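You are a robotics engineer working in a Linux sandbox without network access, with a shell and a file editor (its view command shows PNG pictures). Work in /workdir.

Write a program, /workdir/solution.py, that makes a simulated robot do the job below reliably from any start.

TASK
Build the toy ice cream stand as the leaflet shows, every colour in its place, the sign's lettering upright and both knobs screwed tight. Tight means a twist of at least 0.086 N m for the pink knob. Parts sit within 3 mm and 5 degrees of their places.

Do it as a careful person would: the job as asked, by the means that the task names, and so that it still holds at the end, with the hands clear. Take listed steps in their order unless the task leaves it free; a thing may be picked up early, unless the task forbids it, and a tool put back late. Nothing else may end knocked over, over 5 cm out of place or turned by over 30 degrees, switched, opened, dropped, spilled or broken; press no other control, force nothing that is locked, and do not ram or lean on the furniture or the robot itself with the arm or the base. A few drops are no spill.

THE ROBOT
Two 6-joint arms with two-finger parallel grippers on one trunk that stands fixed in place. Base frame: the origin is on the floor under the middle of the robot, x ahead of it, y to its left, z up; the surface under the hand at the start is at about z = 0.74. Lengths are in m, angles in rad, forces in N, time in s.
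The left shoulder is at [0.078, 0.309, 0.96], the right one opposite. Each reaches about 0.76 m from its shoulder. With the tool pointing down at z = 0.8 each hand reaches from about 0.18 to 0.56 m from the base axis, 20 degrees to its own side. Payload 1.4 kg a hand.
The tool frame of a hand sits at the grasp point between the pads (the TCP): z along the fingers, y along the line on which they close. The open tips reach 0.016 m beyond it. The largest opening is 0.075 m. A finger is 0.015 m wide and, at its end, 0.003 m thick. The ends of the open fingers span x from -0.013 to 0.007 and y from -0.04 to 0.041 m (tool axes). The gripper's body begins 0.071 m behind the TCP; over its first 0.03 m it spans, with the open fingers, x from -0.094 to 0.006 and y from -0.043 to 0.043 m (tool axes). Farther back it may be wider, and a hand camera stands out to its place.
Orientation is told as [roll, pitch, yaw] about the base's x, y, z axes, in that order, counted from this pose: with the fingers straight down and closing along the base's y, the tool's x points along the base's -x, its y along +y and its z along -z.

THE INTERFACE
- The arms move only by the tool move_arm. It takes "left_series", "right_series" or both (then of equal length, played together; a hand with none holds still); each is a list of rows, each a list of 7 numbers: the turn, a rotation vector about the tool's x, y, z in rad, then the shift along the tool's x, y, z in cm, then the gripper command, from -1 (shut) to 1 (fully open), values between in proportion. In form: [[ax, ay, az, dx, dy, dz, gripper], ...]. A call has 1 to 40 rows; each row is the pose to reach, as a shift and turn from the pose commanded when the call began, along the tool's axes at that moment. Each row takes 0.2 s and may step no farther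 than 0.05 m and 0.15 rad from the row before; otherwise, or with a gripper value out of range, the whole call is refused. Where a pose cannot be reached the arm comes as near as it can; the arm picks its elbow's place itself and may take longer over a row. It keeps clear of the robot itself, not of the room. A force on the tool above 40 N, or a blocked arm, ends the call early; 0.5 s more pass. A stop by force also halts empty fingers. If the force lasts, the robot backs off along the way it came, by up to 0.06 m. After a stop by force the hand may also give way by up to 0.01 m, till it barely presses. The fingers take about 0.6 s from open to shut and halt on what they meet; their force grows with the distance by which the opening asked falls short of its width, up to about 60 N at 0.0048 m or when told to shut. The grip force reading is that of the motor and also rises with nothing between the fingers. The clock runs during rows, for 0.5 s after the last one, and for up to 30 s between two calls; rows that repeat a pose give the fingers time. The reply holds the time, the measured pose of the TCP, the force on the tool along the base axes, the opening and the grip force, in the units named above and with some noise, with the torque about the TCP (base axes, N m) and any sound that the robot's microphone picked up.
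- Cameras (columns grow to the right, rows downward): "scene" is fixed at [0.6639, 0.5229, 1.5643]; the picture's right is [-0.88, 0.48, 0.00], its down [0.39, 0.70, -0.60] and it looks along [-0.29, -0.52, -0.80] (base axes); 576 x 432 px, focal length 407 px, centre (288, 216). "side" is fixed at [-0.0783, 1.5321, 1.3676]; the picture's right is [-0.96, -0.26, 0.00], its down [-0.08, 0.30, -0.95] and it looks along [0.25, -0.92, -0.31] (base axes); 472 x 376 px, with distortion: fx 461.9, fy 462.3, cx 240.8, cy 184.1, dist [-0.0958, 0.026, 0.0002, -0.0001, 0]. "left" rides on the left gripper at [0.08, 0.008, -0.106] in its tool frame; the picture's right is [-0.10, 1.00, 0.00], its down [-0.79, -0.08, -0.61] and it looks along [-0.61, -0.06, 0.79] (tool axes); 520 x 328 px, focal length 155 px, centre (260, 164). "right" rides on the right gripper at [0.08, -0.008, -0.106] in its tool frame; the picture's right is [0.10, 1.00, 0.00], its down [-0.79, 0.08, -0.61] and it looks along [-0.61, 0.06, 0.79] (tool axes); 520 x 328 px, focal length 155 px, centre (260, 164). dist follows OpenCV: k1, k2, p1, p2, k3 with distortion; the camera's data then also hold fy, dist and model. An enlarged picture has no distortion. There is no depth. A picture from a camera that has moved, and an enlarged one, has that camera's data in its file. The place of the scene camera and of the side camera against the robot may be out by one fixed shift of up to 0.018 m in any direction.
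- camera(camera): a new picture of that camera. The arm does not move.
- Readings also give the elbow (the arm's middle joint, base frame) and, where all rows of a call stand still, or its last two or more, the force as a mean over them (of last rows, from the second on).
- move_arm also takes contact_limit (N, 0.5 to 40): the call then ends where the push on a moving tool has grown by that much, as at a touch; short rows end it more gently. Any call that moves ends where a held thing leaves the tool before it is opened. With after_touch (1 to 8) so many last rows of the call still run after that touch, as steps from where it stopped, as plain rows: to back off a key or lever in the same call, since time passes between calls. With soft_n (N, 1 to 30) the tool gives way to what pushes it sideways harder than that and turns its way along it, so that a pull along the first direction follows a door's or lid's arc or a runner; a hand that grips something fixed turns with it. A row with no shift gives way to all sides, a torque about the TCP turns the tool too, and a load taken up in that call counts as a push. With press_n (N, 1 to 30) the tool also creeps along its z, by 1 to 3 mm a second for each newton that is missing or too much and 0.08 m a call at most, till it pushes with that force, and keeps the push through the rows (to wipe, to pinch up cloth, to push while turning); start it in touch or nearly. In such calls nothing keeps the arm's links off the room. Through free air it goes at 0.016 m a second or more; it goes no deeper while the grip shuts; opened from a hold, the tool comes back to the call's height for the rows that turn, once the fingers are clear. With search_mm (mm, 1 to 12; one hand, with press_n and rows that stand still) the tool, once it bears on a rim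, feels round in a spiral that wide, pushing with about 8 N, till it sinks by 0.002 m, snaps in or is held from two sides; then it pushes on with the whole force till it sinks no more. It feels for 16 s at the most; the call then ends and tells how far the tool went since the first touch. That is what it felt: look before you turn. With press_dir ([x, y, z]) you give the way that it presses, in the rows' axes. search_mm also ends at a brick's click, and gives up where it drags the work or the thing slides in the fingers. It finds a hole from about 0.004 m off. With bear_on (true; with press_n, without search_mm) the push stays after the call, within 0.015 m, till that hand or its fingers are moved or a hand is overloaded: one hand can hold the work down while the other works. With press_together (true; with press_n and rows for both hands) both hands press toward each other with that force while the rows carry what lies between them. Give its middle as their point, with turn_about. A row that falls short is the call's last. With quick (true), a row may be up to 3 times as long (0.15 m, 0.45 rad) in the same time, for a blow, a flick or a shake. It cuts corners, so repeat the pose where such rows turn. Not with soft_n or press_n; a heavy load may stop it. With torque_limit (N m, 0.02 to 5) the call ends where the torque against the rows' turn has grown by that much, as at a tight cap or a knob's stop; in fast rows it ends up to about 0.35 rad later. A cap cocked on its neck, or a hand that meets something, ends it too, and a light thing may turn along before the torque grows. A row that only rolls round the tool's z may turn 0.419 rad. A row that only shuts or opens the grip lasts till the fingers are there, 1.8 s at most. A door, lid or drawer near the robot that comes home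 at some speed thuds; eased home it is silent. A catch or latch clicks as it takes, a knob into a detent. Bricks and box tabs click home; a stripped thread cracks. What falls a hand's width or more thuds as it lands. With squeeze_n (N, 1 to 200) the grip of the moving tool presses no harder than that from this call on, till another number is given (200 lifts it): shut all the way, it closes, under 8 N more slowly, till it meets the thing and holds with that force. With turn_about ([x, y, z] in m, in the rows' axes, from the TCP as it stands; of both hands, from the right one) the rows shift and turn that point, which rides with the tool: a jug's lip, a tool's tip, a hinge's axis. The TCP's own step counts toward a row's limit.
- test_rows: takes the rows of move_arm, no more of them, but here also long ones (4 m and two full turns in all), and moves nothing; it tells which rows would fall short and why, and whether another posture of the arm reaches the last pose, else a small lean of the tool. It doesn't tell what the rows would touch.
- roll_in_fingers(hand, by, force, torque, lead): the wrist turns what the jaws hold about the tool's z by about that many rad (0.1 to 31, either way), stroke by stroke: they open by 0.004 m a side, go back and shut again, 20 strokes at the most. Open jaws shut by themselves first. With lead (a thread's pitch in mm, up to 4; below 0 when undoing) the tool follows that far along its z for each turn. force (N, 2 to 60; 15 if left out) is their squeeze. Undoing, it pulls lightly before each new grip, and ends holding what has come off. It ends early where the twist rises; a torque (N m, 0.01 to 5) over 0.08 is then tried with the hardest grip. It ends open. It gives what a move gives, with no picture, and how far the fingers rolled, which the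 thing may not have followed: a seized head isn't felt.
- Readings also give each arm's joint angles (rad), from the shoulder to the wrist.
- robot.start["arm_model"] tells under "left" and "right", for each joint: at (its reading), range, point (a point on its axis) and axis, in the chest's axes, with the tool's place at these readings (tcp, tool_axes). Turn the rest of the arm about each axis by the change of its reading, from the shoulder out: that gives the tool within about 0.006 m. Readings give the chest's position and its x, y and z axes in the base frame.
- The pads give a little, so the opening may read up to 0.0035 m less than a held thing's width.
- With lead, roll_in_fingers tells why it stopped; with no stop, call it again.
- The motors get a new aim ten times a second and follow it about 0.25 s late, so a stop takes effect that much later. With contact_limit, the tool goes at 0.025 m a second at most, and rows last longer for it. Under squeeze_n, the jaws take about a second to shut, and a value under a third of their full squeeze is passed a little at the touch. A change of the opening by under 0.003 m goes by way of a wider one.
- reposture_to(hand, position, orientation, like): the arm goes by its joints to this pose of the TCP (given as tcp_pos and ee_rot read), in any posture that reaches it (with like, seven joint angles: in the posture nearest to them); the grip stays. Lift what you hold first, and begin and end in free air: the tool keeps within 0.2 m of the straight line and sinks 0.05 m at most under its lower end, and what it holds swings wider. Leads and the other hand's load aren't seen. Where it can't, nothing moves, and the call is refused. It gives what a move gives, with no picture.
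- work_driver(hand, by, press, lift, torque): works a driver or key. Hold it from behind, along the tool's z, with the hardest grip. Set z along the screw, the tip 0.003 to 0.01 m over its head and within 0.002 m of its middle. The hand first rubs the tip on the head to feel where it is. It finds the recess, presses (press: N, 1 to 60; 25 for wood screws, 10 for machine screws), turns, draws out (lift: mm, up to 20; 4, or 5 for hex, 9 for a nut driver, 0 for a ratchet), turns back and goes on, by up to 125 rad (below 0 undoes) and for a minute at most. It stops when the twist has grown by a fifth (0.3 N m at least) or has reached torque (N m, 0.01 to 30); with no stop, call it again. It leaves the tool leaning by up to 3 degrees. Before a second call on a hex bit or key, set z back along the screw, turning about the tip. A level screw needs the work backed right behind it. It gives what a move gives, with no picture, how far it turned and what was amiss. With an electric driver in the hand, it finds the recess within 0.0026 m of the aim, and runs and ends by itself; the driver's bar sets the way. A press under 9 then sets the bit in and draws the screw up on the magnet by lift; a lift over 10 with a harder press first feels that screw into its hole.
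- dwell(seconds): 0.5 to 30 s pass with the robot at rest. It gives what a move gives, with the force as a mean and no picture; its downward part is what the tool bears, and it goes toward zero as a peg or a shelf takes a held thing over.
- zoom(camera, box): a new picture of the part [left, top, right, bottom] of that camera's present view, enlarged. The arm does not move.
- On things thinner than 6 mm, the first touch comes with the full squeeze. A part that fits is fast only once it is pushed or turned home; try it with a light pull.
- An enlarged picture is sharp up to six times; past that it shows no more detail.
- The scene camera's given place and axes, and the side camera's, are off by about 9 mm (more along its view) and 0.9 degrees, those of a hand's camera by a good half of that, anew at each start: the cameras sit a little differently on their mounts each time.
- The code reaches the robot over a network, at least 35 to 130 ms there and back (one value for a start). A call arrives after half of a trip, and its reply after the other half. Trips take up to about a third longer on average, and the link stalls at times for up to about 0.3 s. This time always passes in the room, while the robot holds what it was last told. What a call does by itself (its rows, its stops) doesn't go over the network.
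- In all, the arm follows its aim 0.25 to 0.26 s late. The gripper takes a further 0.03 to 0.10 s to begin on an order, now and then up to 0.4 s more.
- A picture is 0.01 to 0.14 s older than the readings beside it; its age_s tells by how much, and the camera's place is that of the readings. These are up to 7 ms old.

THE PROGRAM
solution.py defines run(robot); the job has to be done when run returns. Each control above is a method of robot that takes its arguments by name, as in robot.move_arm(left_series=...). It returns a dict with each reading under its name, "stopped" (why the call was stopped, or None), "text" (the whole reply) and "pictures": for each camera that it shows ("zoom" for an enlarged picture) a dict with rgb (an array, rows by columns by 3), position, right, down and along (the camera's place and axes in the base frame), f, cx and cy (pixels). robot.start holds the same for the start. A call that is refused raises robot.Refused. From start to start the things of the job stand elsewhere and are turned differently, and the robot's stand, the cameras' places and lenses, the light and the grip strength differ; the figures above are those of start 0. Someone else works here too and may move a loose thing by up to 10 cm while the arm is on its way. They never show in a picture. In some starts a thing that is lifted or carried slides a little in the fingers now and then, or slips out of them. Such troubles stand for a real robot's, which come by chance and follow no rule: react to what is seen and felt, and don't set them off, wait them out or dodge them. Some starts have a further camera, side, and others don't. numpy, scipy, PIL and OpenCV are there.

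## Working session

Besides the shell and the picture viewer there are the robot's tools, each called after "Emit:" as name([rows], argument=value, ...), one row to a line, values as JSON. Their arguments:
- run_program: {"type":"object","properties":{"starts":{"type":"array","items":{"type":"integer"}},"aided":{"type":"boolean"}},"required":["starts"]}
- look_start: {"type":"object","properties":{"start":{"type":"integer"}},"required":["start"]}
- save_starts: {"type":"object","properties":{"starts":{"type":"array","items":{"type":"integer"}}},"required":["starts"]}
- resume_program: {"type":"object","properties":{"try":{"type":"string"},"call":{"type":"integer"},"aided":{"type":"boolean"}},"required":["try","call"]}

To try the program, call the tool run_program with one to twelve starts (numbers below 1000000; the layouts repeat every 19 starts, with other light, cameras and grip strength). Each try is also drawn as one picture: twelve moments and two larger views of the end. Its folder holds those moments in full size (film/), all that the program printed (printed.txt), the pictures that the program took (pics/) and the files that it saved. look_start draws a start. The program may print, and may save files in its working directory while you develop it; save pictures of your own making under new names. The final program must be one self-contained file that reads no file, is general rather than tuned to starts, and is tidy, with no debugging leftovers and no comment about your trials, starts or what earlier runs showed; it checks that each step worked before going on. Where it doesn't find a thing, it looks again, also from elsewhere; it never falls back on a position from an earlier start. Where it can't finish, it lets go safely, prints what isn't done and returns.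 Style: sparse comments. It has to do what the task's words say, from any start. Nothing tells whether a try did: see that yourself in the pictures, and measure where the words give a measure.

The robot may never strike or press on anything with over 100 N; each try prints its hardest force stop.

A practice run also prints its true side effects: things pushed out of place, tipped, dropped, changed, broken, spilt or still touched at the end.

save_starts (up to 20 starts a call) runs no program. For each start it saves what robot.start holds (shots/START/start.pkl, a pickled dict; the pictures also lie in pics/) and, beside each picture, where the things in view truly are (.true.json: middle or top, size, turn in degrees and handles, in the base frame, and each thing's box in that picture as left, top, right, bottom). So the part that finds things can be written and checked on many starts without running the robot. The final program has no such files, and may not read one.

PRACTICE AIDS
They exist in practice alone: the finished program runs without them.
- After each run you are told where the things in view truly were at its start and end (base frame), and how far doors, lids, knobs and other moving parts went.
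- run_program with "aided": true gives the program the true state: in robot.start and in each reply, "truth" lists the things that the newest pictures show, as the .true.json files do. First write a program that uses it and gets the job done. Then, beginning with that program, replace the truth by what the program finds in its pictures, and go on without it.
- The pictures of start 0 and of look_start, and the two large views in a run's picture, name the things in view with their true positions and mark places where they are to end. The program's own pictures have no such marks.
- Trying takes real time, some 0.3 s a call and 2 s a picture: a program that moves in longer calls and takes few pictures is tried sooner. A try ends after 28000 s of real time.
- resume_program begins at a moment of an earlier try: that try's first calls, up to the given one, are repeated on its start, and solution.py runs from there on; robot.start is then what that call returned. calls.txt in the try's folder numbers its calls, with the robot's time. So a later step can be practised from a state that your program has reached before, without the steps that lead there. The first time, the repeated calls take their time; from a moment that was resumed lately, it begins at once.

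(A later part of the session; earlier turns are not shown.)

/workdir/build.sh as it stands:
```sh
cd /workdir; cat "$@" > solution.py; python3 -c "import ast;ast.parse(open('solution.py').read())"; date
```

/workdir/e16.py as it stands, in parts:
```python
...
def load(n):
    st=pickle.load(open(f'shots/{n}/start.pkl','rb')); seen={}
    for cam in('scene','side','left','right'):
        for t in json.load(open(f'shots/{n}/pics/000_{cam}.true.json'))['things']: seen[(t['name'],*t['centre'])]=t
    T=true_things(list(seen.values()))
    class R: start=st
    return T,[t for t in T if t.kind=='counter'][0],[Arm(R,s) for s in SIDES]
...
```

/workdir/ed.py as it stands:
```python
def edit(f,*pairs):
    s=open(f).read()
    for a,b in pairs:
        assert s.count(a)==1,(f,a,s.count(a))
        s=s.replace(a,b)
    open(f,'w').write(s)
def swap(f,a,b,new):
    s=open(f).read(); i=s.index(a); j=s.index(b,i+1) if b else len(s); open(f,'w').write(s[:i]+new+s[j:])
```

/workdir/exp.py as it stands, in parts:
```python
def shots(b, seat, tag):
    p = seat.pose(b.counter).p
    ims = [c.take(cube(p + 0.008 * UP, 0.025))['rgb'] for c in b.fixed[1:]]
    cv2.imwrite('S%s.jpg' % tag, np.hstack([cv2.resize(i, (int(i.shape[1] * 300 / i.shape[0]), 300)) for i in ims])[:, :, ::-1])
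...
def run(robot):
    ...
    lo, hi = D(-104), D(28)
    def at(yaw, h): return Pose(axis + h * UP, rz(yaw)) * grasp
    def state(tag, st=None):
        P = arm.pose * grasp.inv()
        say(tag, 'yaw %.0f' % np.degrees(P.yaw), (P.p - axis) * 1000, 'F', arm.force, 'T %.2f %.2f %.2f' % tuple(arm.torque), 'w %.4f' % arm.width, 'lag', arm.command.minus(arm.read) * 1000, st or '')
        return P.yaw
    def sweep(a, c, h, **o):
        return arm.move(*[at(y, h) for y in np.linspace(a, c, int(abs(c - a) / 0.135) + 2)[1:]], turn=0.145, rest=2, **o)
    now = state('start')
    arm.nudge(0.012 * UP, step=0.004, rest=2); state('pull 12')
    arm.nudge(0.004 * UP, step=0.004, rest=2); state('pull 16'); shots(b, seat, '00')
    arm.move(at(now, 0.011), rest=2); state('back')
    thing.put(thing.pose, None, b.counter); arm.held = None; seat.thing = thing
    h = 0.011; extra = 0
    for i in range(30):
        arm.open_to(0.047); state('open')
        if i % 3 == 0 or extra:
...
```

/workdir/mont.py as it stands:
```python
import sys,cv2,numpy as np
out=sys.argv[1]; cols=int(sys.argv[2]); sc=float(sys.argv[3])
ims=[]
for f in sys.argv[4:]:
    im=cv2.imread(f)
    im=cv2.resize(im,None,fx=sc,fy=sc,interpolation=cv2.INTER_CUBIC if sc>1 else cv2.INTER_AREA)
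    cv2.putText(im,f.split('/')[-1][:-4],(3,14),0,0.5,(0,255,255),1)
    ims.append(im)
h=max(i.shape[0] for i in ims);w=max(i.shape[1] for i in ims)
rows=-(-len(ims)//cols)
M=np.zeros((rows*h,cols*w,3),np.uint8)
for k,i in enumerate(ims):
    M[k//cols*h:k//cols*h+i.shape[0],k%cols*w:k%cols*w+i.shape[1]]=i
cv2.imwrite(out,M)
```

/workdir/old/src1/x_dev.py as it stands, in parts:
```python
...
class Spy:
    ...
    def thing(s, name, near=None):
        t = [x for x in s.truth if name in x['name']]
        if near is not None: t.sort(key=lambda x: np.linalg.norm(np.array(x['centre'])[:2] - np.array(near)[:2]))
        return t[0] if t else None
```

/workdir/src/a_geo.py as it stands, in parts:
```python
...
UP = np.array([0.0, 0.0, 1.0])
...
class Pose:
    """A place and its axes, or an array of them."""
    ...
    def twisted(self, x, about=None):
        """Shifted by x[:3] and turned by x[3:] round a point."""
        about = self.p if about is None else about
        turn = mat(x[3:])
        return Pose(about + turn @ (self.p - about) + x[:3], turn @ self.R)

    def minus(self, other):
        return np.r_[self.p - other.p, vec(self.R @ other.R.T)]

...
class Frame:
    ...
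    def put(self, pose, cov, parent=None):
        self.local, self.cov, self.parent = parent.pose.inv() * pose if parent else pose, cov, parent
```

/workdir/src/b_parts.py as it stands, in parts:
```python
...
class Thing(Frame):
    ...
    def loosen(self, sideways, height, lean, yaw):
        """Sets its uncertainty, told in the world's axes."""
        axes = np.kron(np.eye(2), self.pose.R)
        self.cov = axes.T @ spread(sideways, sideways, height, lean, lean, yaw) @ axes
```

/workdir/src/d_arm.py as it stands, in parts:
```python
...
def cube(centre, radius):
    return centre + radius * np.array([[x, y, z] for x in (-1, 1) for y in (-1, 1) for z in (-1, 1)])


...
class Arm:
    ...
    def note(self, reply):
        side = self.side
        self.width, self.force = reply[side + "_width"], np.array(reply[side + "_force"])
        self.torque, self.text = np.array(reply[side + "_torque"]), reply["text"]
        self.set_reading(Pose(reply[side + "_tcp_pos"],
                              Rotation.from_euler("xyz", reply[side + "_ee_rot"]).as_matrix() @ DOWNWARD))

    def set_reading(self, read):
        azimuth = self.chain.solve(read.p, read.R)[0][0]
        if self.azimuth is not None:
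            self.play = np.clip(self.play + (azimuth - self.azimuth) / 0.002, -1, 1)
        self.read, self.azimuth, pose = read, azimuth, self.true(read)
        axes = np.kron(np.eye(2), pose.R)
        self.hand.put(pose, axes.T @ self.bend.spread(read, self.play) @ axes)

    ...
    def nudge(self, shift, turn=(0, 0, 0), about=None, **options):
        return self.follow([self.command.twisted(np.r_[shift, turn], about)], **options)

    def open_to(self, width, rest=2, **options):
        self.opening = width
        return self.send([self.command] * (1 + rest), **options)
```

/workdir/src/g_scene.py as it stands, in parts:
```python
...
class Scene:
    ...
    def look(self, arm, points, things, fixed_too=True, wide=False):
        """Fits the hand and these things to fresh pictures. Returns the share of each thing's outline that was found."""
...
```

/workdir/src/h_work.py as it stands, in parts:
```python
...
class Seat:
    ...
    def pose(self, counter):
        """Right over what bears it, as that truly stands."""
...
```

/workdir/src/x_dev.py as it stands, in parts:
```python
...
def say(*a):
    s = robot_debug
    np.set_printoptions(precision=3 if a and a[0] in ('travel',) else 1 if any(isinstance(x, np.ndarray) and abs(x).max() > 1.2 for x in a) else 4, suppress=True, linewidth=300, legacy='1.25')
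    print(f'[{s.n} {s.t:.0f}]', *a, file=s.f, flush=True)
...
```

```bash
cd /workdir && grep -v "look \|open\|shut" runs/018_start7/dbg.txt | cut -c1-200; grep shut runs/018_start7/dbg.txt | tail -8 | cut -c1-200; cd runs/018_start7; python3 ../../mont.py /workdir/v/a.png 5 0.8 S*.jpg
```

```text
[0 0] start yaw -87 [-1.3 -0.7 11.4] F [ 2.  -0.5  4.9] T 0.18 0.19 0.00 w 0.0290 lag [ 2.5 -1.3 -8.3  9.  -4.1 -2.1] 
[1 188] pull 12 yaw -87 [-0.3 -1.7 12. ] F [-3.   0.6 -1.8] T -0.11 -0.03 0.04 w 0.0286 lag [  1.4  -0.2   3.2   3.6 -11.3  -1. ] 
[2 190] pull 16 yaw -87 [-0.2 -1.6 14.6] F [-1.1  0.6 -1.6] T -0.03 -0.04 0.03 w 0.0286 lag [  1.3  -0.2   4.6   1.6 -12.   -0.4] 
[4 191] back yaw -87 [ 0.2 -1.8 12.1] F [ 3.8 -0.4  3.2] T 0.00 0.10 0.00 w 0.0286 lag [-0.3  1.7 -1.   4.2 -1.6  1.1] 
[8 192] KNOB 0 [-0.4  1.4 12.3]
[10 198] free yaw 28 [-0.4  0.8 14.6] F [-1.3  0.1 -0.9] T -0.02 0.04 -0.02 w 0.0471 lag [ 0.5 -0.7 -1.4  3.1  0.6  1.9] 
[12 205] turn yaw -104 [-2.4 -2.  12.8] F [-2.9  1.  -0.8] T 0.01 -0.01 -0.01 w 0.0292 lag [ 1.7  0.9 -0.5  2.9 -5.5 -4.7] 
[14 211] free yaw 28 [ 1.   2.1 13.8] F [-1.9  2.5 -1.6] T 0.01 0.00 -0.02 w 0.0469 lag [ 0.  -0.6 -1.1  5.5 -0.4  2.7] 
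[16 218] turn yaw -104 [-2.3 -1.8 11.3] F [-3.1  1.4  0. ] T 0.04 -0.01 0.04 w 0.0291 lag [ 1.2  0.2  0.4  1.6  0.3 -4.4] 
[18 224] free yaw 28 [ 1.4  2.1 11.6] F [ 2.7 -2.7  2.1] T 0.05 0.03 0.00 w 0.0469 lag [-0.3 -0.6  0.6 -0.3 -1.2  2.3] 
[20 231] turn yaw -104 [-2.5 -2.1 11.6] F [-2.2  1.4  0.1] T -0.03 -0.04 0.07 w 0.0287 lag [ 1.4  0.5 -0.5  2.5  2.6 -2. ] 
[24 232] KNOB 3 [-0.1  0.8 10.5]
[26 238] free yaw 28 [ 1.1  2.6 12.7] F [-0.9  2.  -0.9] T -0.03 -0.02 -0.03 w 0.0467 lag [ 0.  -1.2 -1.3  7.6  0.8  1.6] 
[28 245] turn yaw -104 [-1.2 -2.   9.4] F [-2.2  0.3  0.8] T 0.02 -0.01 0.05 w 0.0291 lag [ 0.1  0.4  1.1  0.6  3.3 -0.1] 
[30 251] free yaw 28 [ 0.9  1.8 11.2] F [-1.9  1.9 -1.1] T -0.03 0.02 -0.02 w 0.0469 lag [ 0.2 -0.2 -0.3  3.1  0.7  3.5] 
[32 258] turn yaw -104 [-2.  -1.8  9.9] F [-2.7  1.2 -1. ] T -0.01 -0.05 0.05 w 0.0290 lag [ 1.2  0.7  0.   1.7  0.3 -1.3] 
[34 264] free yaw 28 [ 1.7  1.6 10.6] F [ 1.8 -1.7  1.1] T 0.01 0.04 0.00 w 0.0471 lag [-0.6 -0.1 -0.2 -0.6  0.9  1. ] 
[36 272] turn yaw -104 [-1.6 -1.4  8.7] F [-2.1  1.   0.3] T -0.01 -0.03 0.06 w 0.0289 lag [ 0.7  0.1  0.6  2.5  2.7 -6.3] 
[40 273] KNOB 6 [-0.2  1.6  8.8]
[42 279] free yaw 28 [ 1.6  2.4 10.5] F [-0.2  2.2 -0.7] T -0.02 0.00 0.00 w 0.0467 lag [-0.5 -0.9 -0.7  3.6 -0.2  3.5] 
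[44 287] turn yaw -104 [-1.4 -2.   8.7] F [-2.8  0.4 -0.3] T -0.04 -0.01 0.03 w 0.0287 lag [ 0.3  0.5  0.   0.   1.7 -6. ] 
[46 293] free yaw 28 [ 0.3  1.7 10.8] F [-1.3  2.6 -1.3] T -0.04 -0.01 0.00 w 0.0471 lag [ 0.4 -0.7 -1.5  7.6 -2.6  3.3] 
[48 300] turn yaw -104 [-2.3 -1.9  8.3] F [-2.7  0.1 -0.5] T 0.00 0.01 0.01 w 0.0292 lag [ 1.2  0.4 -0.1  2.5  2.7 -2.1] 
[50 306] free yaw 28 [ 1.   2.1 10.2] F [-2.3  1.9  0.3] T -0.01 -0.01 -0.01 w 0.0472 lag [ 0.  -0.7 -1.6  4.5  1.4  5.5] 
[52 313] turn yaw -104 [-1.7 -1.5  6.2] F [-2.1  1.7  0.3] T 0.00 0.00 0.03 w 0.0286 lag [ 0.7 -0.   1.4 -3.2  4.7 -7.1] 
[56 315] KNOB 9 [-0.3  1.5  7.2]
[58 320] free yaw 28 [1.  1.9 9.1] F [-1.   1.6 -0.2] T -0.04 0.02 -0.03 w 0.0468 lag [ 0.1 -0.4 -1.   5.2  1.8  5.4] 
[60 328] turn yaw -104 [-1.4 -1.9  5.5] F [ 3.1 -1.2  0.4] T -0.02 0.02 -0.01 w 0.0290 lag [ 0.3  0.4  1.7 -4.1  2.3 -2.5] 
[62 334] free yaw 28 [1.1 1.8 8.7] F [ 0.1  0.5 -1.1] T -0.03 0.02 -0.04 w 0.0470 lag [ 0.  -0.3 -1.1  8.9  1.5  0.8] 
[64 340] turn yaw -104 [-1.3 -1.2  4.3] F [-7.8  4.   0. ] T 0.05 -0.16 0.05 w 0.0292 lag [ 0.2 -0.3  2.4 -6.5  1.4 -2.4] 
[66 346] free yaw 28 [1.9 1.8 8.3] F [-0.7 -0.1  0.2] T -0.02 -0.04 -0.04 w 0.0474 lag [-0.8 -0.3 -1.3  6.6  2.5  3.6] 
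[68 353] turn yaw -104 [-1.7 -2.1  5.3] F [-2.4  0.9 -0.3] T 0.03 -0.05 0.01 w 0.0288 lag [ 0.7  0.6  0.7 -0.5  6.4 -3.7] 
[72 355] KNOB 12 [-0.3  1.6  5.7]
[74 360] free yaw 28 [0.8 2.  7.8] F [-0.7  1.6 -0.8] T -0.02 0.03 -0.01 w 0.0469 lag [ 0.2 -0.5 -1.2  7.6 -2.6  3.4] 
[76 368] turn yaw -104 [-0.9 -2.2  4.7] F [-1.9 -0.2  0.1] T -0.02 -0.04 0.03 w 0.0293 lag [-0.1  0.6  0.9  3.   4.2 -0.2] 
[78 374] free yaw 28 [0.2 1.4 7.2] F [-1.3  1.5 -0.1] T 0.01 0.03 -0.02 w 0.0469 lag [ 0.7 -0.2 -1.2  3.5  3.2  3.8] 
[80 381] turn yaw -104 [-2.2 -2.1  5.1] F [-2.3  0.8 -0.5] T 0.00 0.02 0.01 w 0.0295 lag [ 1.4  1.  -0.  -0.8 -0.6  1.7] 
[82 387] free yaw 28 [0.3 2.6 7. ] F [-0.4  1.9 -0.8] T -0.02 0.01 0.00 w 0.0472 lag [ 0.7 -1.2 -1.5  4.  -1.1  1.2] 
[84 394] turn yaw -104 [-1.9 -2.5  3.4] F [-2.1  1.2 -0.4] T -0.05 0.00 0.04 w 0.0288 lag [ 0.8  1.   1.1 -2.8  2.7 -3.1] 
[88 396] KNOB 15 [-0.3  1.5  4. ]
[90 402] free yaw 28 [1.4 2.2 5.9] F [ 0.   0.9 -0.4] T -0.03 0.00 0.00 w 0.0467 lag [-0.3 -0.7 -0.9  4.7 -0.7  4.2] 
[92 410] turn yaw -104 [-1.4 -2.5  3. ] F [-2.   1.7  0. ] T -0.04 -0.03 0.03 w 0.0289 lag [ 0.3  1.   0.9  1.1  4.9 -3.2] 
[94 416] free yaw 28 [0.8 2.2 5.6] F [0.  0.2 0.5] T 0.01 0.04 -0.03 w 0.0470 lag [ 0.3 -0.6 -1.1  2.8  2.8 -2.8] 
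[96 420]    >> move_arm stopped in row 4 (left hand): the torque grew by the amount asked; the commanded pose is now the measured one
[96 420] turn yaw 6 [6.1 1.9 3.8] F [-2.3  3.  -1.7] T 0.05 -0.11 0.00 w 0.0288 lag [-6.5 -3.3 -0.7 -5.  26.2 -4. ] stopped in row 4 (left hand): the torque grew by the amount asked; the commanded pos
[98 423] free yaw 28 [6.4 3.6 6.3] F [ 1.1 -0.4 -0.1] T -0.02 0.02 -0.02 w 0.0467 lag [-5.4 -2.8 -2.2 -0.8 22.5  5.9] 
[100 430]    >> move_arm stopped in row 9 (left hand): the torque grew by the amount asked; the commanded pose is now the measured one
[100 430] turn yaw -29 [ 7.1 -3.9  5.4] F [-2.   0.6 -1.6] T 0.05 -0.06 0.04 w 0.0284 lag [-7.7  2.  -2.5 16.9 35.2  1.5] stopped in row 9 (left hand): the torque grew by the amount asked; the command
[104 431] KNOB 18 [0.  1.1 3.2]
[106 435] free yaw 28 [9.  0.8 7.1] F [-0.5  1.  -0.6] T -0.01 -0.02 -0.01 w 0.0475 lag [-7.6  0.3 -3.5 18.7 32.2  6.3] 
[108 439]    >> move_arm stopped in row 4 (left hand): the held thing left the tool; the commanded pose is now the measured one
[108 439] turn yaw 8 [10.1  2.3  9.1] F [-5.   5.4 -2.8] T -0.06 -0.04 -0.05 w 0.0086 lag [-10.2  -3.7  -6.6  -3.3  48.2  -4.2] stopped in row 4 (left hand): the held thing left the tool; the commande
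[110 442] free yaw 28 [11.3  5.2  9.4] F [-1.5  1.3 -0.7] T -0.06 0.02 -0.02 w 0.0466 lag [-9.7 -3.9 -6.   5.3 43.1  0.9] 
[112 450] turn yaw -104 [10.   1.4  9. ] F [-2.6 -0.1 -1.8] T 0.01 -0.03 -0.02 w 0.0001 lag [-10.4  -2.5  -6.7   2.7  49.5  -5.4] 
[114 456] free yaw 28 [11.5  5.5  9.7] F [-1.3  2.7 -1. ] T 0.04 0.00 0.01 w 0.0469 lag [-9.9 -4.1 -6.7 -0.7 44.3 -0.9] 
[116 464] turn yaw -104 [10.7  2.1  9. ] F [-2.4  0.5  0. ] T -0.02 -0.02 0.02 w 0.0000 lag [-10.5  -2.2  -7.2   0.4  48.6  -1.1] 
[120 466] KNOB 21 [-4.   0.   1.7]
[122 472] free yaw 28 [12.1  4.6  8.7] F [ 0.  -0.1  0.2] T 0.00 0.00 0.01 w 0.0467 lag [-10.5  -3.3  -6.8   7.4  45.5   0.4] 
[124 480] turn yaw -104 [10.3  1.2  7.5] F [-3.   0.1 -0.8] T -0.01 0.01 -0.06 w 0.0001 lag [-10.8  -2.3  -6.7  -0.4  52.5  -5.7] 
[126 486] free yaw 28 [11.9  5.6  7.7] F [-0.9  0.8 -0.6] T -0.01 0.04 0.01 w 0.0477 lag [-10.4  -4.3  -6.2   5.5  41.   -1.8] 
[128 494] turn yaw -104 [10.4  0.5  7.7] F [-2.1  1.  -2.4] T 0.01 -0.06 -0.03 w 0.0003 lag [-11.2  -2.2  -7.4   4.4  53.4  -1.6] 
[130 500] free yaw 28 [11.7  5.1  6.8] F [-0.9  2.6 -1.3] T 0.00 -0.01 0.00 w 0.0466 lag [-10.   -3.8  -6.    2.6  46.2  -1.7] 
[132 508] turn yaw -104 [11.3  2.1  6.1] F [-0.8  0.4 -0.6] T 0.02 -0.04 0.00 w 0.0000 lag [-11.2  -2.4  -6.4   3.3  51.1  -6.7] 
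[136 510] KNOB 24 [-4.2  0.7  1.9]
[138 515] free yaw 28 [12.   5.9  9.2] F [-1.6  1.2 -1.7] T -0.03 0.01 0.00 w 0.0465 lag [-10.4  -4.6  -6.9   1.7  44.6  -2. ] 
[140 523] turn yaw -104 [9.8 1.6 8.1] F [-3.   1.7 -1.9] T 0.01 -0.01 -0.01 w 0.0000 lag [-10.2  -2.5  -7.   -0.3  52.5  -3.2] 
[142 529] free yaw 28 [11.9  5.6  7.8] F [-1.7  1.5 -0.6] T -0.01 0.02 -0.01 w 0.0466 lag [-10.3  -4.3  -6.1   2.6  46.2   0.3] 
[144 537] turn yaw -104 [9.8 0.5 7.5] F [-2.5  0.3 -1.5] T 0.02 -0.03 -0.02 w 0.0001 lag [-10.3  -1.7  -7.    4.   52.6  -5.2] 
[146 543] free yaw 28 [11.5  4.9  6.8] F [-0.9  0.9 -1. ] T -0.03 -0.02 0.01 w 0.0467 lag [-9.9 -3.5 -5.6  0.7 41.7 -2.9] 
[148 551] turn yaw -104 [10.7  2.4  7.7] F [-2.4  0.5 -0.5] T 0.02 -0.01 0.00 w 0.0001 lag [-10.6  -2.7  -7.6  -1.6  49.3  -2.5] 
[152 552] KNOB 27 [-3.5  0.4  1.8]
[154 558] free yaw 28 [11.9  4.3  8.6] F [ 2.2 -3.1  2.1] T 0.04 0.02 -0.01 w 0.0477 lag [-10.3  -3.   -6.5   6.1  44.7   0.2] 
[156 566] turn yaw -104 [11.2  1.4  7.5] F [-2.   1.2 -0.1] T -0.03 -0.03 0.05 w 0.0005 lag [-11.   -1.7  -6.5   4.3  53.4  -5.3] 
[158 572] free yaw 28 [11.1  5.3  8. ] F [-1.2  2.7 -1. ] T -0.01 0.03 0.00 w 0.0470 lag [-9.5 -4.  -6.5  3.6 44.4  2.3] 
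[160 580] turn yaw -104 [10.3  1.6  7.7] F [-1.6  1.  -0.5] T -0.03 -0.02 0.04 w 0.0000 lag [-10.6  -2.5  -7.2   0.6  49.4  -3.4] 
[162 586] free yaw 28 [12.2  5.7  7.2] F [-5.4  6.2 -2.1] T -0.03 -0.08 0.03 w 0.0472 lag [-10.6  -4.4  -6.1  -0.8  44.3  -2.9] 
[164 594] turn yaw -104 [10.2  0.9  6.6] F [-2.6  0.1 -1.9] T -0.01 -0.05 0.04 w 0.0000 lag [-10.6  -2.   -6.8   5.8  51.9  -4.7] 
[166 596] real 609 s
[127 489] shut yaw 29 [14.5  9.7  9.2] F [0.7 0.  1.1] T -0.04 0.00 0.01 w 0.0003 lag [-12.8  -8.2  -7.8 -19.4  56.9 -12. ] 
[131 503] shut yaw 28 [12.   8.8  8.4] F [0.8 0.8 0.8] T -0.04 0.01 0.02 w 0.0000 lag [-11.3  -8.7  -7.5 -20.   47.4  -9.5] 
[139 518] shut yaw 29 [14.7  9.2  8.9] F [0.6 0.7 0.8] T -0.03 -0.02 -0.01 w 0.0000 lag [-13.4  -8.5  -6.7 -19.8  57.8 -11. ] 
[143 532] shut yaw 28 [13.4  8.4 10.2] F [-0.9  1.3 -0.7] T 0.06 -0.02 0.01 w 0.0001 lag [-11.9  -7.3  -8.5 -15.6  52.1  -5.4] 
[147 546] shut yaw 28 [12.1  8.   8.1] F [-0.8  1.6 -0.8] T 0.00 -0.02 0.01 w 0.0001 lag [-11.4  -8.   -6.9 -16.2  48.3  -8.3] 
[155 561] shut yaw 28 [13.   7.4  9.2] F [-1.3  2.7 -1.1] T 0.00 -0.03 -0.02 w 0.0006 lag [-12.3  -7.4  -7.  -15.5  48.7  -4.6] 
[159 576] shut yaw 28 [12.7  9.1  8.3] F [-0.1  1.2 -0.1] T 0.00 0.00 -0.01 w 0.0000 lag [-11.6  -8.4  -6.7 -21.7  48.7 -10.1] 
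[163 590] shut yaw 28 [13.6  8.9  9.6] F [-0.4  0.9  1. ] T 0.00 -0.04 0.00 w 0.0000 lag [-12.3  -8.1  -8.6 -17.   55.9  -7.7] 
```

View /workdir/v/a.png

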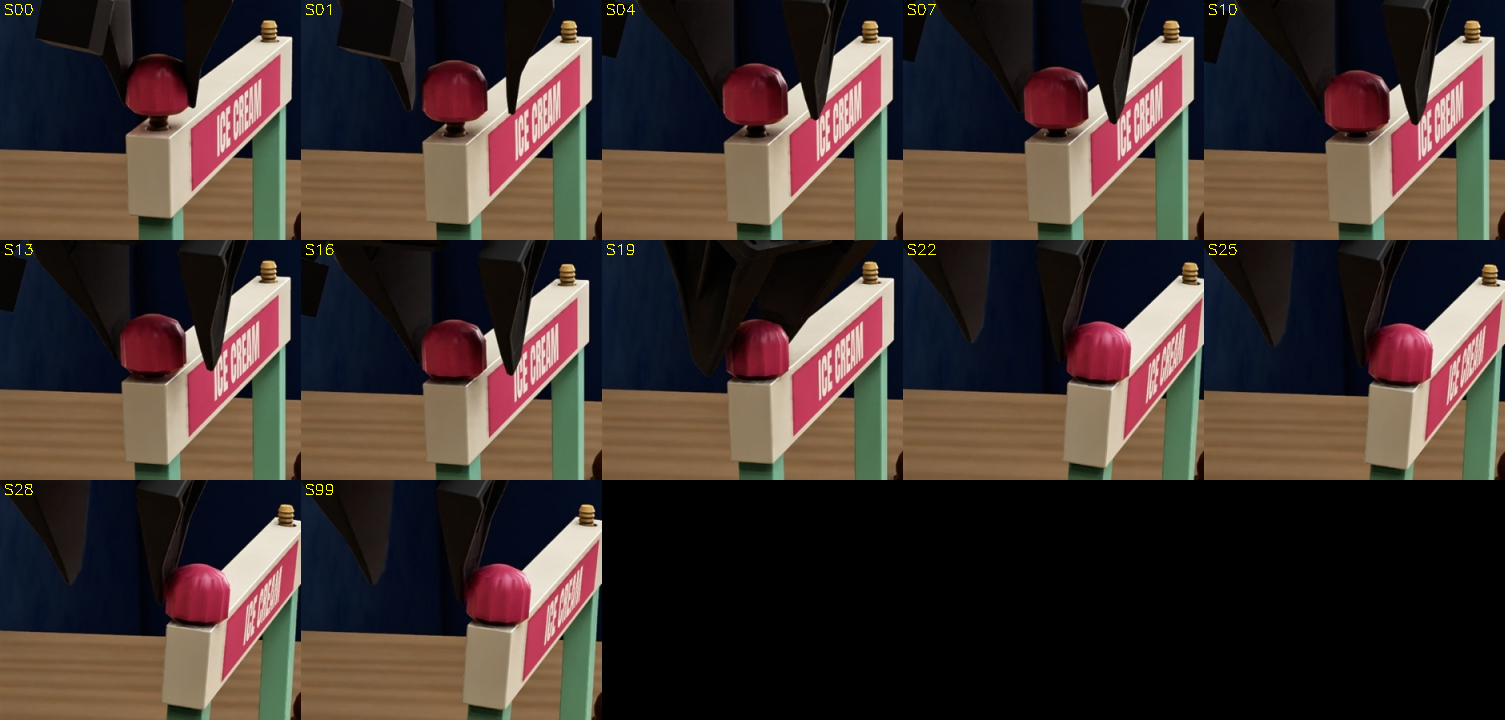

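```bash
cd /workdir && grep -h -o ">> move_arm.*" runs/*/dbg.txt | sed 's/[0-9.]\+/N/g' | sort | uniq -c | sort -rn | cut -c1-330 | head -20
python3 - <<'E'
from ed import edit,swap
swap('exp.py',"    now = state('start')",None,'''    arm.note(robot.start); arm.command = arm.read.twisted(np.array([0.3, -0.6, -1.1, 2.8, 2.8, -2.8]) / 1000); arm.opening = 0.047
    now = state('start')
    thing.put(thing.pose, None, b.counter); arm.held = None; seat.thing = thing
    h = 0.0034
    for i in range(12):
        arm.open_to(0, squeeze_n=[25, 25, 25, 25, 25, 25, 25, 25, 15, 15, 35, 200][i]); state('shut')
        for a, c in ((hi, hi - 0.4), (hi - 0.4, -0.7), (-0.7, lo)):
            st = sweep(a, c, max(h, 0) + 0.0005); now = state('turn', st)
        arm.open_to(0.047); state('open')
        thing.put(Pose(axis + h * UP), None, b.counter); thing.loosen(0.001, 0.002, 0.01, 0.01)
        sign = b.seats[14].thing; sign.loosen(0.001, 0.001, 0.005, 0.005)
        b.look(arm, cube(axis + 0.01 * UP, 0.03), [thing, sign]); arm.set_reading(arm.read)
        h = thing.pose.p[2] - axis[2]; say('KNOB', i, (thing.pose.p - axis) * 1000, 'sign', sign.pose.minus(b.seats[14].pose(b.counter)) * 1000); shots(b, seat, '%02d' % (i + 1))
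        sweep(now, hi, max(h, 0) + 0.001); state('free')
    arm.nudge(0.04 * UP); shots(b, seat, '99')
''')
E
bash build.sh src/[a-w]_*.py src/x_dev.py exp.py; sed -n '246,249p' runs/018_start7/calls.txt
```

```text
      2 >> move_arm stopped in row N (left hand): the torque grew by the amount asked; the commanded pose is now the measured one
      1 >> move_arm stopped in row N (left hand): the held thing left the tool; the commanded pose is now the measured one
      1 >> move_arm left hand out of reach, approached as far as the arm can: row N (row N: the arm would meet the robot's body; short by N m and N rad)
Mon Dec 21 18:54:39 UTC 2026
246 411.6 s move_arm
247 416.3 s move_arm
248 418.5 s move_arm
249 420.2 s move_arm
```

Emit:
resume_program(try="018_start7", call=247, aided=true)

```text
start 7: the program ran to its end; ended at 616 s after 122 calls; force stops 0; side effects: none; picture: runs/019_start7/film.png
truly, at the start (base frame, m): toy ice cream counter middle [0.411, -0.085, 0.758], turned -95.0 degrees; toy cone middle [0.284, 0.148, 0.773], turned -29.0 degrees; pink toy scoop middle [0.354, -0.462, 0.762], turned 80.0 degrees; brown toy scoop middle [0.439, -0.461, 0.762], turned -94.0 degrees; toy cream swirl middle [0.572, 0.09, 0.757], turned 120.0 degrees; toy cone middle [0.624, -0.094, 0.773], turned 30.0 degrees; yellow toy scoop middle [0.475, 0.147, 0.762], turned 15.0 degrees; green toy scoop middle [0.385, 0.151, 0.762], turned -56.0 degrees; toy cherry middle [0.265, -0.296, 0.754], turned -7.0 degrees; toy cone middle [0.256, 0.281, 0.773], turned 35.0 degrees; blue toy scoop middle [0.45, -0.298, 0.762], turned -16.0 degrees; purple toy scoop middle [0.352, 0.265, 0.762], turned 145.0 degrees; toy toffee stick middle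 [0.351, -0.323, 0.759], turned 168.0 degrees; green post middle [0.583, -0.231, 0.851], turned -63.0 degrees; green post middle [0.609, -0.28, 0.851], turned -63.0 degrees; ice cream sign middle [0.255, -0.101, 0.76], turned -92.0 degrees
truly, at the end (base frame, m): toy ice cream counter middle [0.411, -0.085, 0.758], turned -95.0 degrees; toy cone middle [0.284, 0.148, 0.773], turned -29.0 degrees; pink toy scoop middle [0.354, -0.462, 0.762], turned 80.0 degrees; brown toy scoop middle [0.439, -0.461, 0.762], turned -94.0 degrees; toy cream swirl middle [0.572, 0.09, 0.757], turned 120.0 degrees; toy cone middle [0.624, -0.094, 0.773], turned 30.0 degrees; yellow toy scoop middle [0.475, 0.147, 0.762], turned 15.0 degrees; green toy scoop middle [0.385, 0.151, 0.762], turned -56.0 degrees; toy cherry middle [0.265, -0.296, 0.754], turned -7.0 degrees; toy cone middle [0.256, 0.281, 0.773], turned 35.0 degrees; blue toy scoop middle [0.45, -0.298, 0.762], turned -16.0 degrees; purple toy scoop middle [0.352, 0.265, 0.762], turned 145.0 degrees; toy toffee stick middle [0.351, -0.323, 0.759], turned 168.0 degrees; green post middle [0.465, 0.028, 0.864], turned -96.0 degrees; green post middle [0.443, -0.206, 0.864], turned -95.0 degrees; ice cream sign middle [0.452, -0.089, 0.938], turned -95.0 degrees
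```

```bash
cd /workdir && grep -v "look " runs/019_start7/dbg.txt | cut -c1-170; cd runs/019_start7; python3 ../../mont.py /workdir/v/a.png 5 0.8 S*.jpg
```

```text
[0 0] start yaw 28 [1.5 2.  5.3] F [-0.7  1.4 -1.2] T -0.06 0.00 0.04 w 0.0470 lag [ 0.3 -0.6 -1.1  2.8  2.8 -2.8] 
[1 417] shut yaw 28 [1.4 3.5 2.8] F [-0.1 -0.5  0.9] T 0.07 -0.04 -0.01 w 0.0285 lag [ 0.4 -2.   1.6 -9.  -0.1 -6. ] 
[2 419] turn yaw 7 [3.1 0.2 2.7] F [ 1.2 -0.7 -0.2] T 0.00 -0.08 0.12 w 0.0283 lag [ -3.9  -1.7   1.1  -7.3  18.7 -33.1] 
[3 421]    >> move_arm stopped in row 8 (left hand): the held thing left the tool; the commanded pose is now the measured one
[3 421] turn yaw -40 [  6.4 -11.    9.7] F [-2.6  3.  -1.3] T -0.02 -0.05 -0.09 w 0.0075 lag [-5.7 10.8 -6.4 36.5 37.6  4.5] stopped in row 8 (left hand): the held thing 
[4 424] turn yaw -105 [  2.7 -14.   11.7] F [-2.1  0.3 -0.2] T 0.03 0.00 0.01 w 0.0000 lag [-2.2 14.  -8.5 44.8 34.8 14.9] 
[5 425] open yaw -105 [ 14.1 -19.   15.3] F [-0.3 -0.1 -0.6] T -0.02 0.07 0.00 w 0.0470 lag [-13.1  18.9 -12.9  70.   82.4  13.7] 
[8 425] KNOB 0 [-3.2  0.4  1.4] sign [ 1.1 -0.9  0.3 -3.1  7.6  1.4]
[10 431] free yaw 28 [ 4.4 -6.2  7.5] F [0.5 0.1 0.4] T -0.04 0.00 -0.02 w 0.0474 lag [-2.8  7.7 -5.6 26.  27.2  4.6] 
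[11 433] shut yaw 28 [ 3.6 -4.1  5.4] F [0.  1.1 0.7] T -0.03 0.00 -0.01 w 0.0290 lag [-2.   5.7 -3.4 13.1 24.5  3.8] 
[12 435] turn yaw 6 [ 4.8 -4.3  5.5] F [ 1.5 -0.9  0.9] T -0.07 0.00 0.09 w 0.0289 lag [ -5.4   2.6  -4.   13.4  29.6 -16.2] 
[13 437] turn yaw -38 [ 4.9 -1.6  4.8] F [0.3 0.4 0.5] T -0.17 0.09 0.24 w 0.0290 lag [ -4.6   1.3  -3.2  24.   13.4 -42.6] 
[14 440] turn yaw -103 [ 1.1 -8.6  3.6] F [-2.3  0.5 -0.4] T -0.03 -0.05 0.19 w 0.0284 lag [-0.8  8.8 -2.1 20.3 10.6 -9. ] 
[15 442] open yaw -104 [ 2.8 -8.6  4. ] F [-0.6 -0.5 -0.4] T 0.01 0.06 0.02 w 0.0467 lag [-2.5  8.7 -2.6 23.8 19.9  1.4] 
[18 442] KNOB 1 [ 1.2 -0.3  3.1] sign [ 0.2 -0.2  0.5  5.6 21.1  1.5]
[20 447] free yaw 28 [ 4.8 -6.4  8.7] F [-0.7  1.7 -1. ] T -0.02 -0.02 -0.01 w 0.0467 lag [-3.3  7.9 -5.  24.8 23.   8.1] 
[21 450] shut yaw 28 [ 4.3 -3.5  7.8] F [0.1 0.3 0.6] T 0.07 -0.01 0.02 w 0.0289 lag [-2.9  5.  -4.   9.8 22.6  6.6] 
[22 451] turn yaw 6 [ 4.2 -3.1  8. ] F [ 0.8 -0.1  1.5] T 0.03 -0.02 0.12 w 0.0292 lag [ -4.8   1.6  -4.8   0.8  33.5 -18.2] 
[23 454] turn yaw -39 [ 6.2 -6.4  8.2] F [-0.5 -0.1 -0.7] T 0.01 -0.07 0.08 w 0.0286 lag [ -5.6   6.2  -5.2  22.2  36.7 -13.1] 
[24 456]    >> move_arm stopped in row 8 (left hand): the held thing left the tool; the commanded pose is now the measured one
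[24 456] turn yaw -87 [  3.4 -19.   14.2] F [-2.6  1.1 -0.7] T -0.01 0.03 0.07 w 0.0000 lag [ -2.6  19.  -11.4  64.9  41.7  14.6] stopped in row 8 (left hand): the held t
[25 457] open yaw -87 [  4.6 -17.8  13.7] F [ 0.8 -1.  -0.4] T -0.01 -0.02 0.02 w 0.0474 lag [ -3.8  17.8 -11.   59.   45.4  10.4] 
[28 457] KNOB 2 [ 0.5 -0.1  3. ] sign [-0.2 -0.4  0.6  6.  27.5  4.6]
[30 462] free yaw 28 [ 8.7 -7.3 16.8] F [ 0.6  2.1 -0.3] T 0.01 -0.02 -0.01 w 0.0474 lag [ -6.8   8.6 -13.8  44.6  56.7   5. ] 
[31 466] shut yaw 28 [  5.8 -11.3  17.2] F [ 0.8 -0.5  0.8] T 0.06 0.04 -0.03 w 0.0001 lag [ -3.9  12.7 -14.1  45.5  47.8   9.6] 
[32 467] turn yaw 5 [  2.5 -17.6  12. ] F [ 0.7 -1.7  0.4] T 0.04 0.00 0.02 w 0.0001 lag [-2.9 15.8 -9.1 52.  36.4  8.5] 
[33 469] turn yaw -41 [  3.4 -20.   12.7] F [0.8 0.6 0.5] T -0.01 0.00 0.04 w 0.0001 lag [-2.5 19.7 -9.9 66.7 40.1 14.9] 
[34 472] turn yaw -105 [  2.9 -17.8  15.8] F [-5.2  0.4 -2.7] T 0.01 -0.10 0.05 w 0.0001 lag [ -2.1  17.8 -13.3  62.   51.   10.2] 
[35 474] open yaw -105 [  2.1 -17.4  15.6] F [-2.   0.8 -0.7] T 0.00 -0.02 0.01 w 0.0469 lag [ -1.4  17.4 -12.9  60.1  41.1  10.8] 
[38 474] KNOB 3 [ 1.  -0.2  3.1] sign [-0.4  0.   0.7  6.  29.7  1.4]
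[40 479] free yaw 28 [ 9.1 -7.1 17. ] F [0.4 0.4 0. ] T -0.01 -0.01 -0.05 w 0.0469 lag [ -7.2   8.5 -13.8  39.7  54.1  -3.4] 
[41 482] shut yaw 28 [ 6.1 -9.6 16.9] F [-1.4  2.4 -0.4] T 0.02 -0.03 0.03 w 0.0001 lag [ -4.2  11.  -13.7  44.4  51.    0.3] 
[42 484] turn yaw 5 [  2.5 -17.4  11.3] F [ 1.8 -1.3 -0.1] T 0.03 0.01 0.01 w 0.0001 lag [-2.7 15.6 -8.4 49.4 45.2  6.4] 
[43 486] turn yaw -40 [  4.6 -18.9  12.6] F [-0.1 -0.3 -0.2] T 0.01 -0.03 0.02 w 0.0001 lag [-3.6 18.6 -9.8 60.2 47.6  8.6] 
[44 489] turn yaw -104 [  4.  -18.   16.3] F [-1.9  0.6 -0.4] T -0.02 -0.06 -0.01 w 0.0001 lag [ -3.2  17.9 -13.7  66.3  53.7   8.3] 
[45 490] open yaw -105 [  4.8 -19.2  18.4] F [-2.3  1.5 -0.6] T -0.07 -0.05 -0.02 w 0.0473 lag [ -4.   19.1 -15.8  75.   53.5  12.8] 
[48 490] KNOB 4 [-1.6 -0.6  3.5] sign [-2.1  0.3  1.1  1.3 20.3  0. ]
[50 496] free yaw 28 [ 8.8 -7.5 17.1] F [-0.1  0.5  0.6] T 0.03 0.02 -0.02 w 0.0474 lag [ -6.9   8.9 -13.6  39.8  54.    0.6] 
[51 499] shut yaw 28 [  6.9 -11.   14.1] F [-0.4  0.8 -0.4] T 0.07 0.01 0.02 w 0.0001 lag [ -5.   12.5 -10.5  42.   50.5   5.5] 
[52 501] turn yaw 5 [  2.3 -17.4  11.6] F [ 0.4 -1.3  1.4] T -0.01 0.01 0.00 w 0.0001 lag [-2.6 15.7 -8.3 44.8 38.7  3.8] 
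[53 503] turn yaw -41 [  4.6 -17.4  12.2] F [-0.3  0.  -0.4] T -0.02 0.00 -0.01 w 0.0001 lag [-3.7 17.2 -9.  54.6 44.7 11.6] 
[54 506] turn yaw -105 [  3.8 -17.5  16.2] F [-1.7  0.5 -0.9] T -0.02 -0.04 0.01 w 0.0001 lag [ -3.1  17.4 -13.2  63.2  48.8  10.3] 
[55 507] open yaw -105 [ 10.9 -21.7  19.2] F [ 0.9 -1.7  0.6] T 0.03 0.07 0.06 w 0.0469 lag [ -9.8  21.5 -16.7  89.   78.5  11.9] 
[58 507] KNOB 5 [-3.2  0.1  3.9] sign [-0.3 -0.2  0.3  1.5 20.6  1.1]
[60 513] free yaw 28 [ 8.3 -7.8 18.1] F [-1.6  2.  -0.9] T 0.03 -0.03 0.00 w 0.0471 lag [ -6.4   9.2 -14.1  38.8  55.7   1.7] 
[61 516] shut yaw 28 [  7.1 -10.   15.2] F [ 0.5 -0.7 -0.1] T 0.08 -0.02 0.02 w 0.0002 lag [ -5.2  11.4 -11.1  42.5  49.7   3.5] 
[62 518] turn yaw 5 [  1.9 -17.2  11.4] F [ 0.9 -2.   0.7] T -0.01 0.02 0.01 w 0.0002 lag [-2.2 15.5 -7.6 44.7 39.6  4.8] 
[63 520] turn yaw -40 [  3.8 -17.1  13.1] F [ 0.8 -1.3 -0.2] T -0.03 0.00 0.01 w 0.0002 lag [-2.9 16.8 -9.3 57.2 42.2  8.8] 
[64 523] turn yaw -105 [  3.4 -17.7  16.9] F [-2.7  0.9 -0.9] T 0.02 -0.02 -0.04 w 0.0002 lag [ -2.7  17.7 -13.4  62.3  49.1  12.3] 
[65 524] open yaw -105 [  7.8 -21.1  19.9] F [ 0.  -0.2  0. ] T -0.02 -0.03 -0.02 w 0.0465 lag [ -6.8  21.  -16.8  80.4  70.6  17.5] 
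[68 524] KNOB 6 [-2.9  1.   6. ] sign [ 0.7 -1.6 -2.  -0.8 24.6  4.2]
[70 530] free yaw 28 [ 8.5 -8.3 19.2] F [-1.3  2.7 -0.4] T -0.02 -0.05 -0.01 w 0.0468 lag [ -6.6   9.7 -13.1  44.2  54.3  -0.3] 
[71 533] shut yaw 28 [  4.7 -11.5  17.5] F [-0.8  2.  -0.8] T 0.03 0.01 0.04 w 0.0000 lag [ -2.8  13.  -11.3  48.8  45.3   3.7] 
[72 535] turn yaw 4 [  1.2 -18.   13.7] F [-0.3 -0.7 -1.5] T 0.00 -0.05 0.02 w 0.0000 lag [-1.5 16.3 -7.9 47.7 40.8 13.4] 
[73 537] turn yaw -41 [  3.5 -16.1  14. ] F [ 0.4 -0.5 -0.6] T -0.02 0.01 0.00 w 0.0000 lag [-2.7 15.9 -8.1 52.1 38.8  9.5] 
[74 540] turn yaw -104 [  3.  -15.6  17.3] F [-3.   1.7 -0.7] T 0.01 -0.03 0.02 w 0.0000 lag [ -2.3  15.6 -11.8  55.   47.8   3.3] 
[75 541] open yaw -105 [ 13.7 -20.6  21.3] F [ 4.2 -1.7  1.6] T 0.00 0.05 0.01 w 0.0472 lag [-12.6  20.5 -16.4  78.5  89.5  10.8] 
[78 541] KNOB 7 [-2.   0.9  3.4] sign [ 1.5 -2.  -0.5 -4.3 27.   6.7]
[80 547] free yaw 28 [ 8.3 -7.2 17. ] F [ 2.3 -0.1  1.6] T 0.05 0.02 -0.02 w 0.0474 lag [ -6.3   8.6 -13.5  35.9  57.5  -0.5] 
[81 551] shut yaw 28 [  5.1 -11.   15.2] F [-0.9  0.7 -0.8] T 0.03 -0.03 -0.01 w 0.0001 lag [ -3.2  12.5 -11.6  45.1  45.3   6.3] 
[82 552] turn yaw 5 [  2.3 -17.4  12.3] F [ 0.6 -1.3  0.7] T 0.04 -0.02 0.00 w 0.0001 lag [-2.7 15.7 -9.  47.2 37.9  5.7] 
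[83 554] turn yaw -40 [  3.7 -18.3  12.6] F [ 0.8 -1.2  0.5] T 0.02 0.00 0.01 w 0.0001 lag [-2.8 18.1 -9.5 57.5 44.7  8.5] 
[84 557] turn yaw -104 [  4.3 -18.4  15.4] F [-2.8  0.9 -1.1] T 0.01 0.00 0.03 w 0.0001 lag [ -3.5  18.4 -12.6  62.5  52.7   6.1] 
[85 559] open yaw -105 [ 11.6 -21.6  19.1] F [ 2.1 -1.3  1.1] T 0.00 -0.01 -0.01 w 0.0463 lag [-10.5  21.4 -16.7  82.   84.2  17.7] 
[88 559] KNOB 8 [-1.6  0.1  4.2] sign [ 1.4 -2.1 -1.7 -2.1 29.2  6.1]
[90 565] free yaw 28 [ 8.3 -7.5 18.1] F [ 2.7 -1.   1.5] T 0.07 -0.01 -0.04 w 0.0466 lag [ -6.4   8.9 -13.8  40.4  53.1   1.6] 
[91 568] shut yaw 28 [  6.5 -11.   16.9] F [-2.6  1.8 -1.1] T 0.04 -0.03 -0.02 w 0.0000 lag [ -4.7  12.4 -12.5  49.4  45.7   2.4] 
[92 570] turn yaw 5 [  2.5 -17.7  11.9] F [ 1.9 -1.2  0.4] T 0.02 0.01 0.00 w 0.0000 lag [-2.8 15.9 -7.8 48.4 40.1  5. ] 
[93 572] turn yaw -41 [  3.  -17.7  13.1] F [-0.2 -0.8 -0.5] T -0.01 -0.01 0.01 w 0.0000 lag [-2.2 17.5 -9.1 57.5 39.2  9.7] 
[94 575] turn yaw -104 [  4.4 -17.5  16.8] F [-1.9  0.6 -0.6] T 0.03 0.01 0.02 w 0.0000 lag [ -3.6  17.5 -13.1  62.5  52.6   8.1] 
[95 577] open yaw -105 [ 10.  -20.7  20.1] F [ 2.5 -1.7  1.4] T 0.03 0.07 0.01 w 0.0467 lag [ -8.6  21.1 -16.8  76.2  78.7  15.9] 
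[98 577] KNOB 9 [-2.  -1.1  3.7] sign [ 1.4 -1.9 -2.4 -6.3 24.   6.3]
[100 583] free yaw 28 [ 8.3 -7.5 17.5] F [ 0.1  1.6 -1.2] T 0.04 -0.01 -0.04 w 0.0467 lag [ -6.4   8.9 -13.7  39.8  54.1  -1.4] 
[101 585] shut yaw 28 [ 6.3 -9.7 15.5] F [-1.1  1.9 -0.7] T 0.05 -0.06 0.02 w 0.0002 lag [ -4.4  11.2 -11.6  41.4  51.4   1.5] 
[102 587] turn yaw 5 [  2.5 -18.   12. ] F [ 0.8 -1.7  0.8] T 0.03 0.00 0.03 w 0.0002 lag [-2.7 16.3 -8.5 47.9 45.   7.1] 
[103 589] turn yaw -41 [  3.  -18.2  13.1] F [ 0.4 -1.2  0.8] T -0.02 0.00 0.01 w 0.0002 lag [-2.1 17.9 -9.6 60.8 41.5 11.4] 
[104 592] turn yaw -105 [  3.8 -17.6  16.8] F [-2.4  0.9 -1.2] T -0.02 -0.03 0.02 w 0.0002 lag [ -3.   17.6 -13.7  62.6  52.6  10.1] 
[105 594] open yaw -105 [  9.8 -21.6  19.9] F [ 1.7 -1.6  1.8] T -0.05 0.05 0.02 w 0.0465 lag [ -8.7  21.5 -17.2  83.1  77.5  12.5] 
[108 594] KNOB 10 [-2.4 -0.7  3.8] sign [  1.8  -2.2  -3.3 -10.8  21.7   4.8]
[110 599] free yaw 28 [ 8.6 -7.8 17.7] F [1.9 0.6 1.4] T 0.03 -0.01 -0.04 w 0.0464 lag [ -6.7   9.2 -13.8  38.8  55.7   1.7] 
[111 601] shut yaw 29 [ 8.2  2.9 17.9] F [1.1 1.6 1. ] T 0.08 0.02 0.02 w 0.0002 lag [ -7.5  -2.9 -13.8  -8.6  56.1 -15.4] 
[112 602] turn yaw 5 [  3.2 -16.1  11.1] F [ 1.1 -1.1  0.2] T 0.05 -0.01 0.02 w 0.0002 lag [-2.5 16.  -7.4 48.6 38.3  3.9] 
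[113 605] turn yaw -41 [  3.3 -19.4  13.4] F [ 0.2 -0.1 -0.1] T -0.03 -0.03 0.00 w 0.0002 lag [-2.3 19.2 -9.8 60.3 47.5 12.6] 
[114 608] turn yaw -104 [  2.2 -17.7  16.4] F [-2.2 -0.2 -1.3] T 0.03 -0.02 0.07 w 0.0002 lag [ -1.5  17.6 -13.1  64.7  47.3   7.8] 
[115 609] open yaw -105 [  2.8 -17.   14.2] F [-0.7 -0.6  0.2] T -0.05 0.01 0.01 w 0.0470 lag [ -2.1  16.9 -10.7  65.4  43.4  11.9] 
[118 609] KNOB 11 [ 1.3 -0.6  2.1] sign [ 0.6 -1.1 -1.1  0.8 10.4  1.6]
[120 615] free yaw 28 [ 8.6 -7.1 16.2] F [-0.5  2.3 -0.5] T 0.02 0.00 -0.05 w 0.0470 lag [ -6.7   8.5 -14.1  38.7  55.8  -1.3] 
[122 616] real 384 s
```

View /workdir/v/a.png

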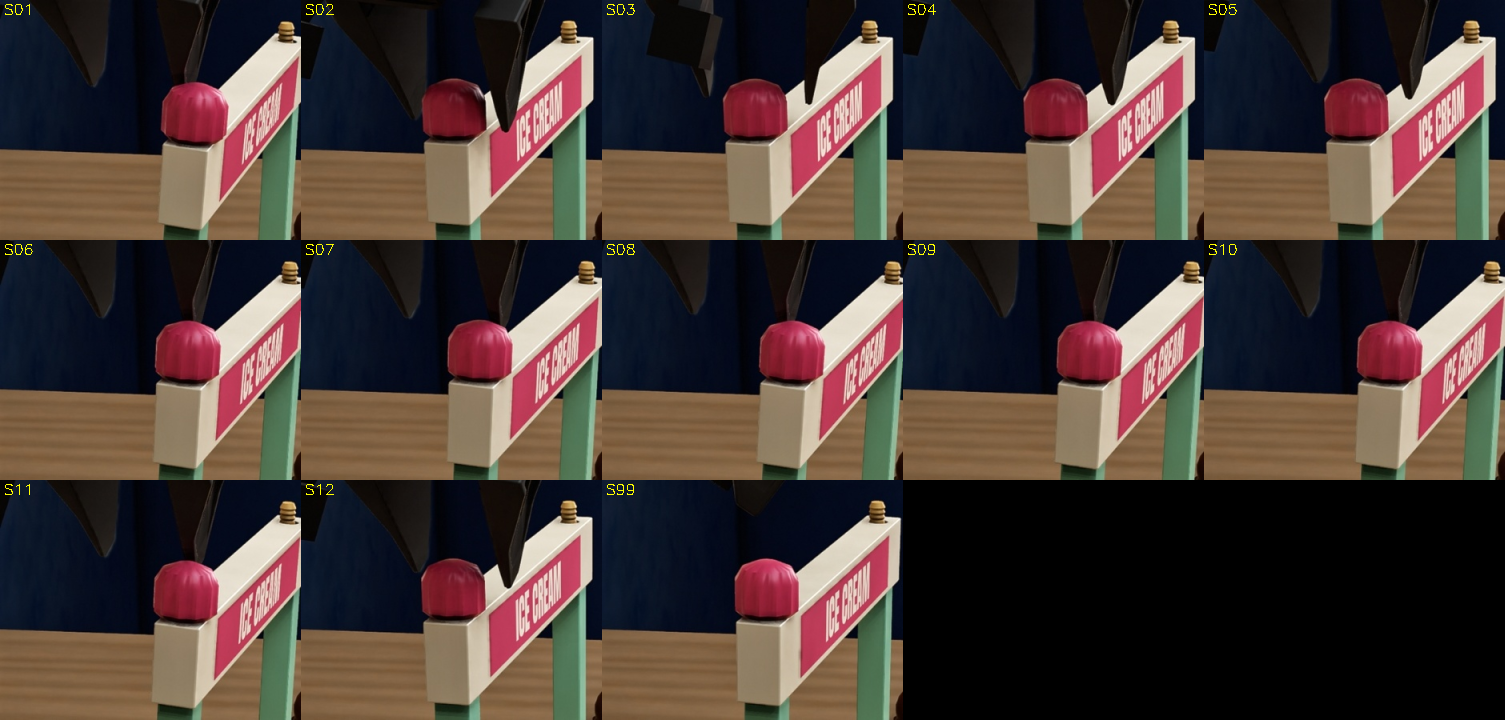

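```bash
cd /workdir && ls runs/019_start7/pics/*.png | tail -3; python3 - <<'E'
import cv2,glob,numpy as np,pickle
f=sorted(glob.glob('runs/019_start7/pics/*.png'))[-1]
im=cv2.imread(f)[90:250,120:320]
im=cv2.resize(im,None,fx=3.5,fy=3.5,interpolation=cv2.INTER_CUBIC); im=np.uint8(255*(im/255)**0.5)
log,vs=pickle.load(open('runs/016_start7/log.pkl','rb'))
j=[cv2.imdecode(d['rgb'],1)[:,:,::-1] for d in vs if d['n']==138][0]
j=np.uint8(255*(cv2.resize(j,(700,560))/255)**0.6)
cv2.imwrite('v/a.png',np.hstack([im,j]))
E
```

```text
runs/019_start7/pics/411_zoom.png
runs/019_start7/pics/412_zoom.png
runs/019_start7/pics/415_zoom.png
```

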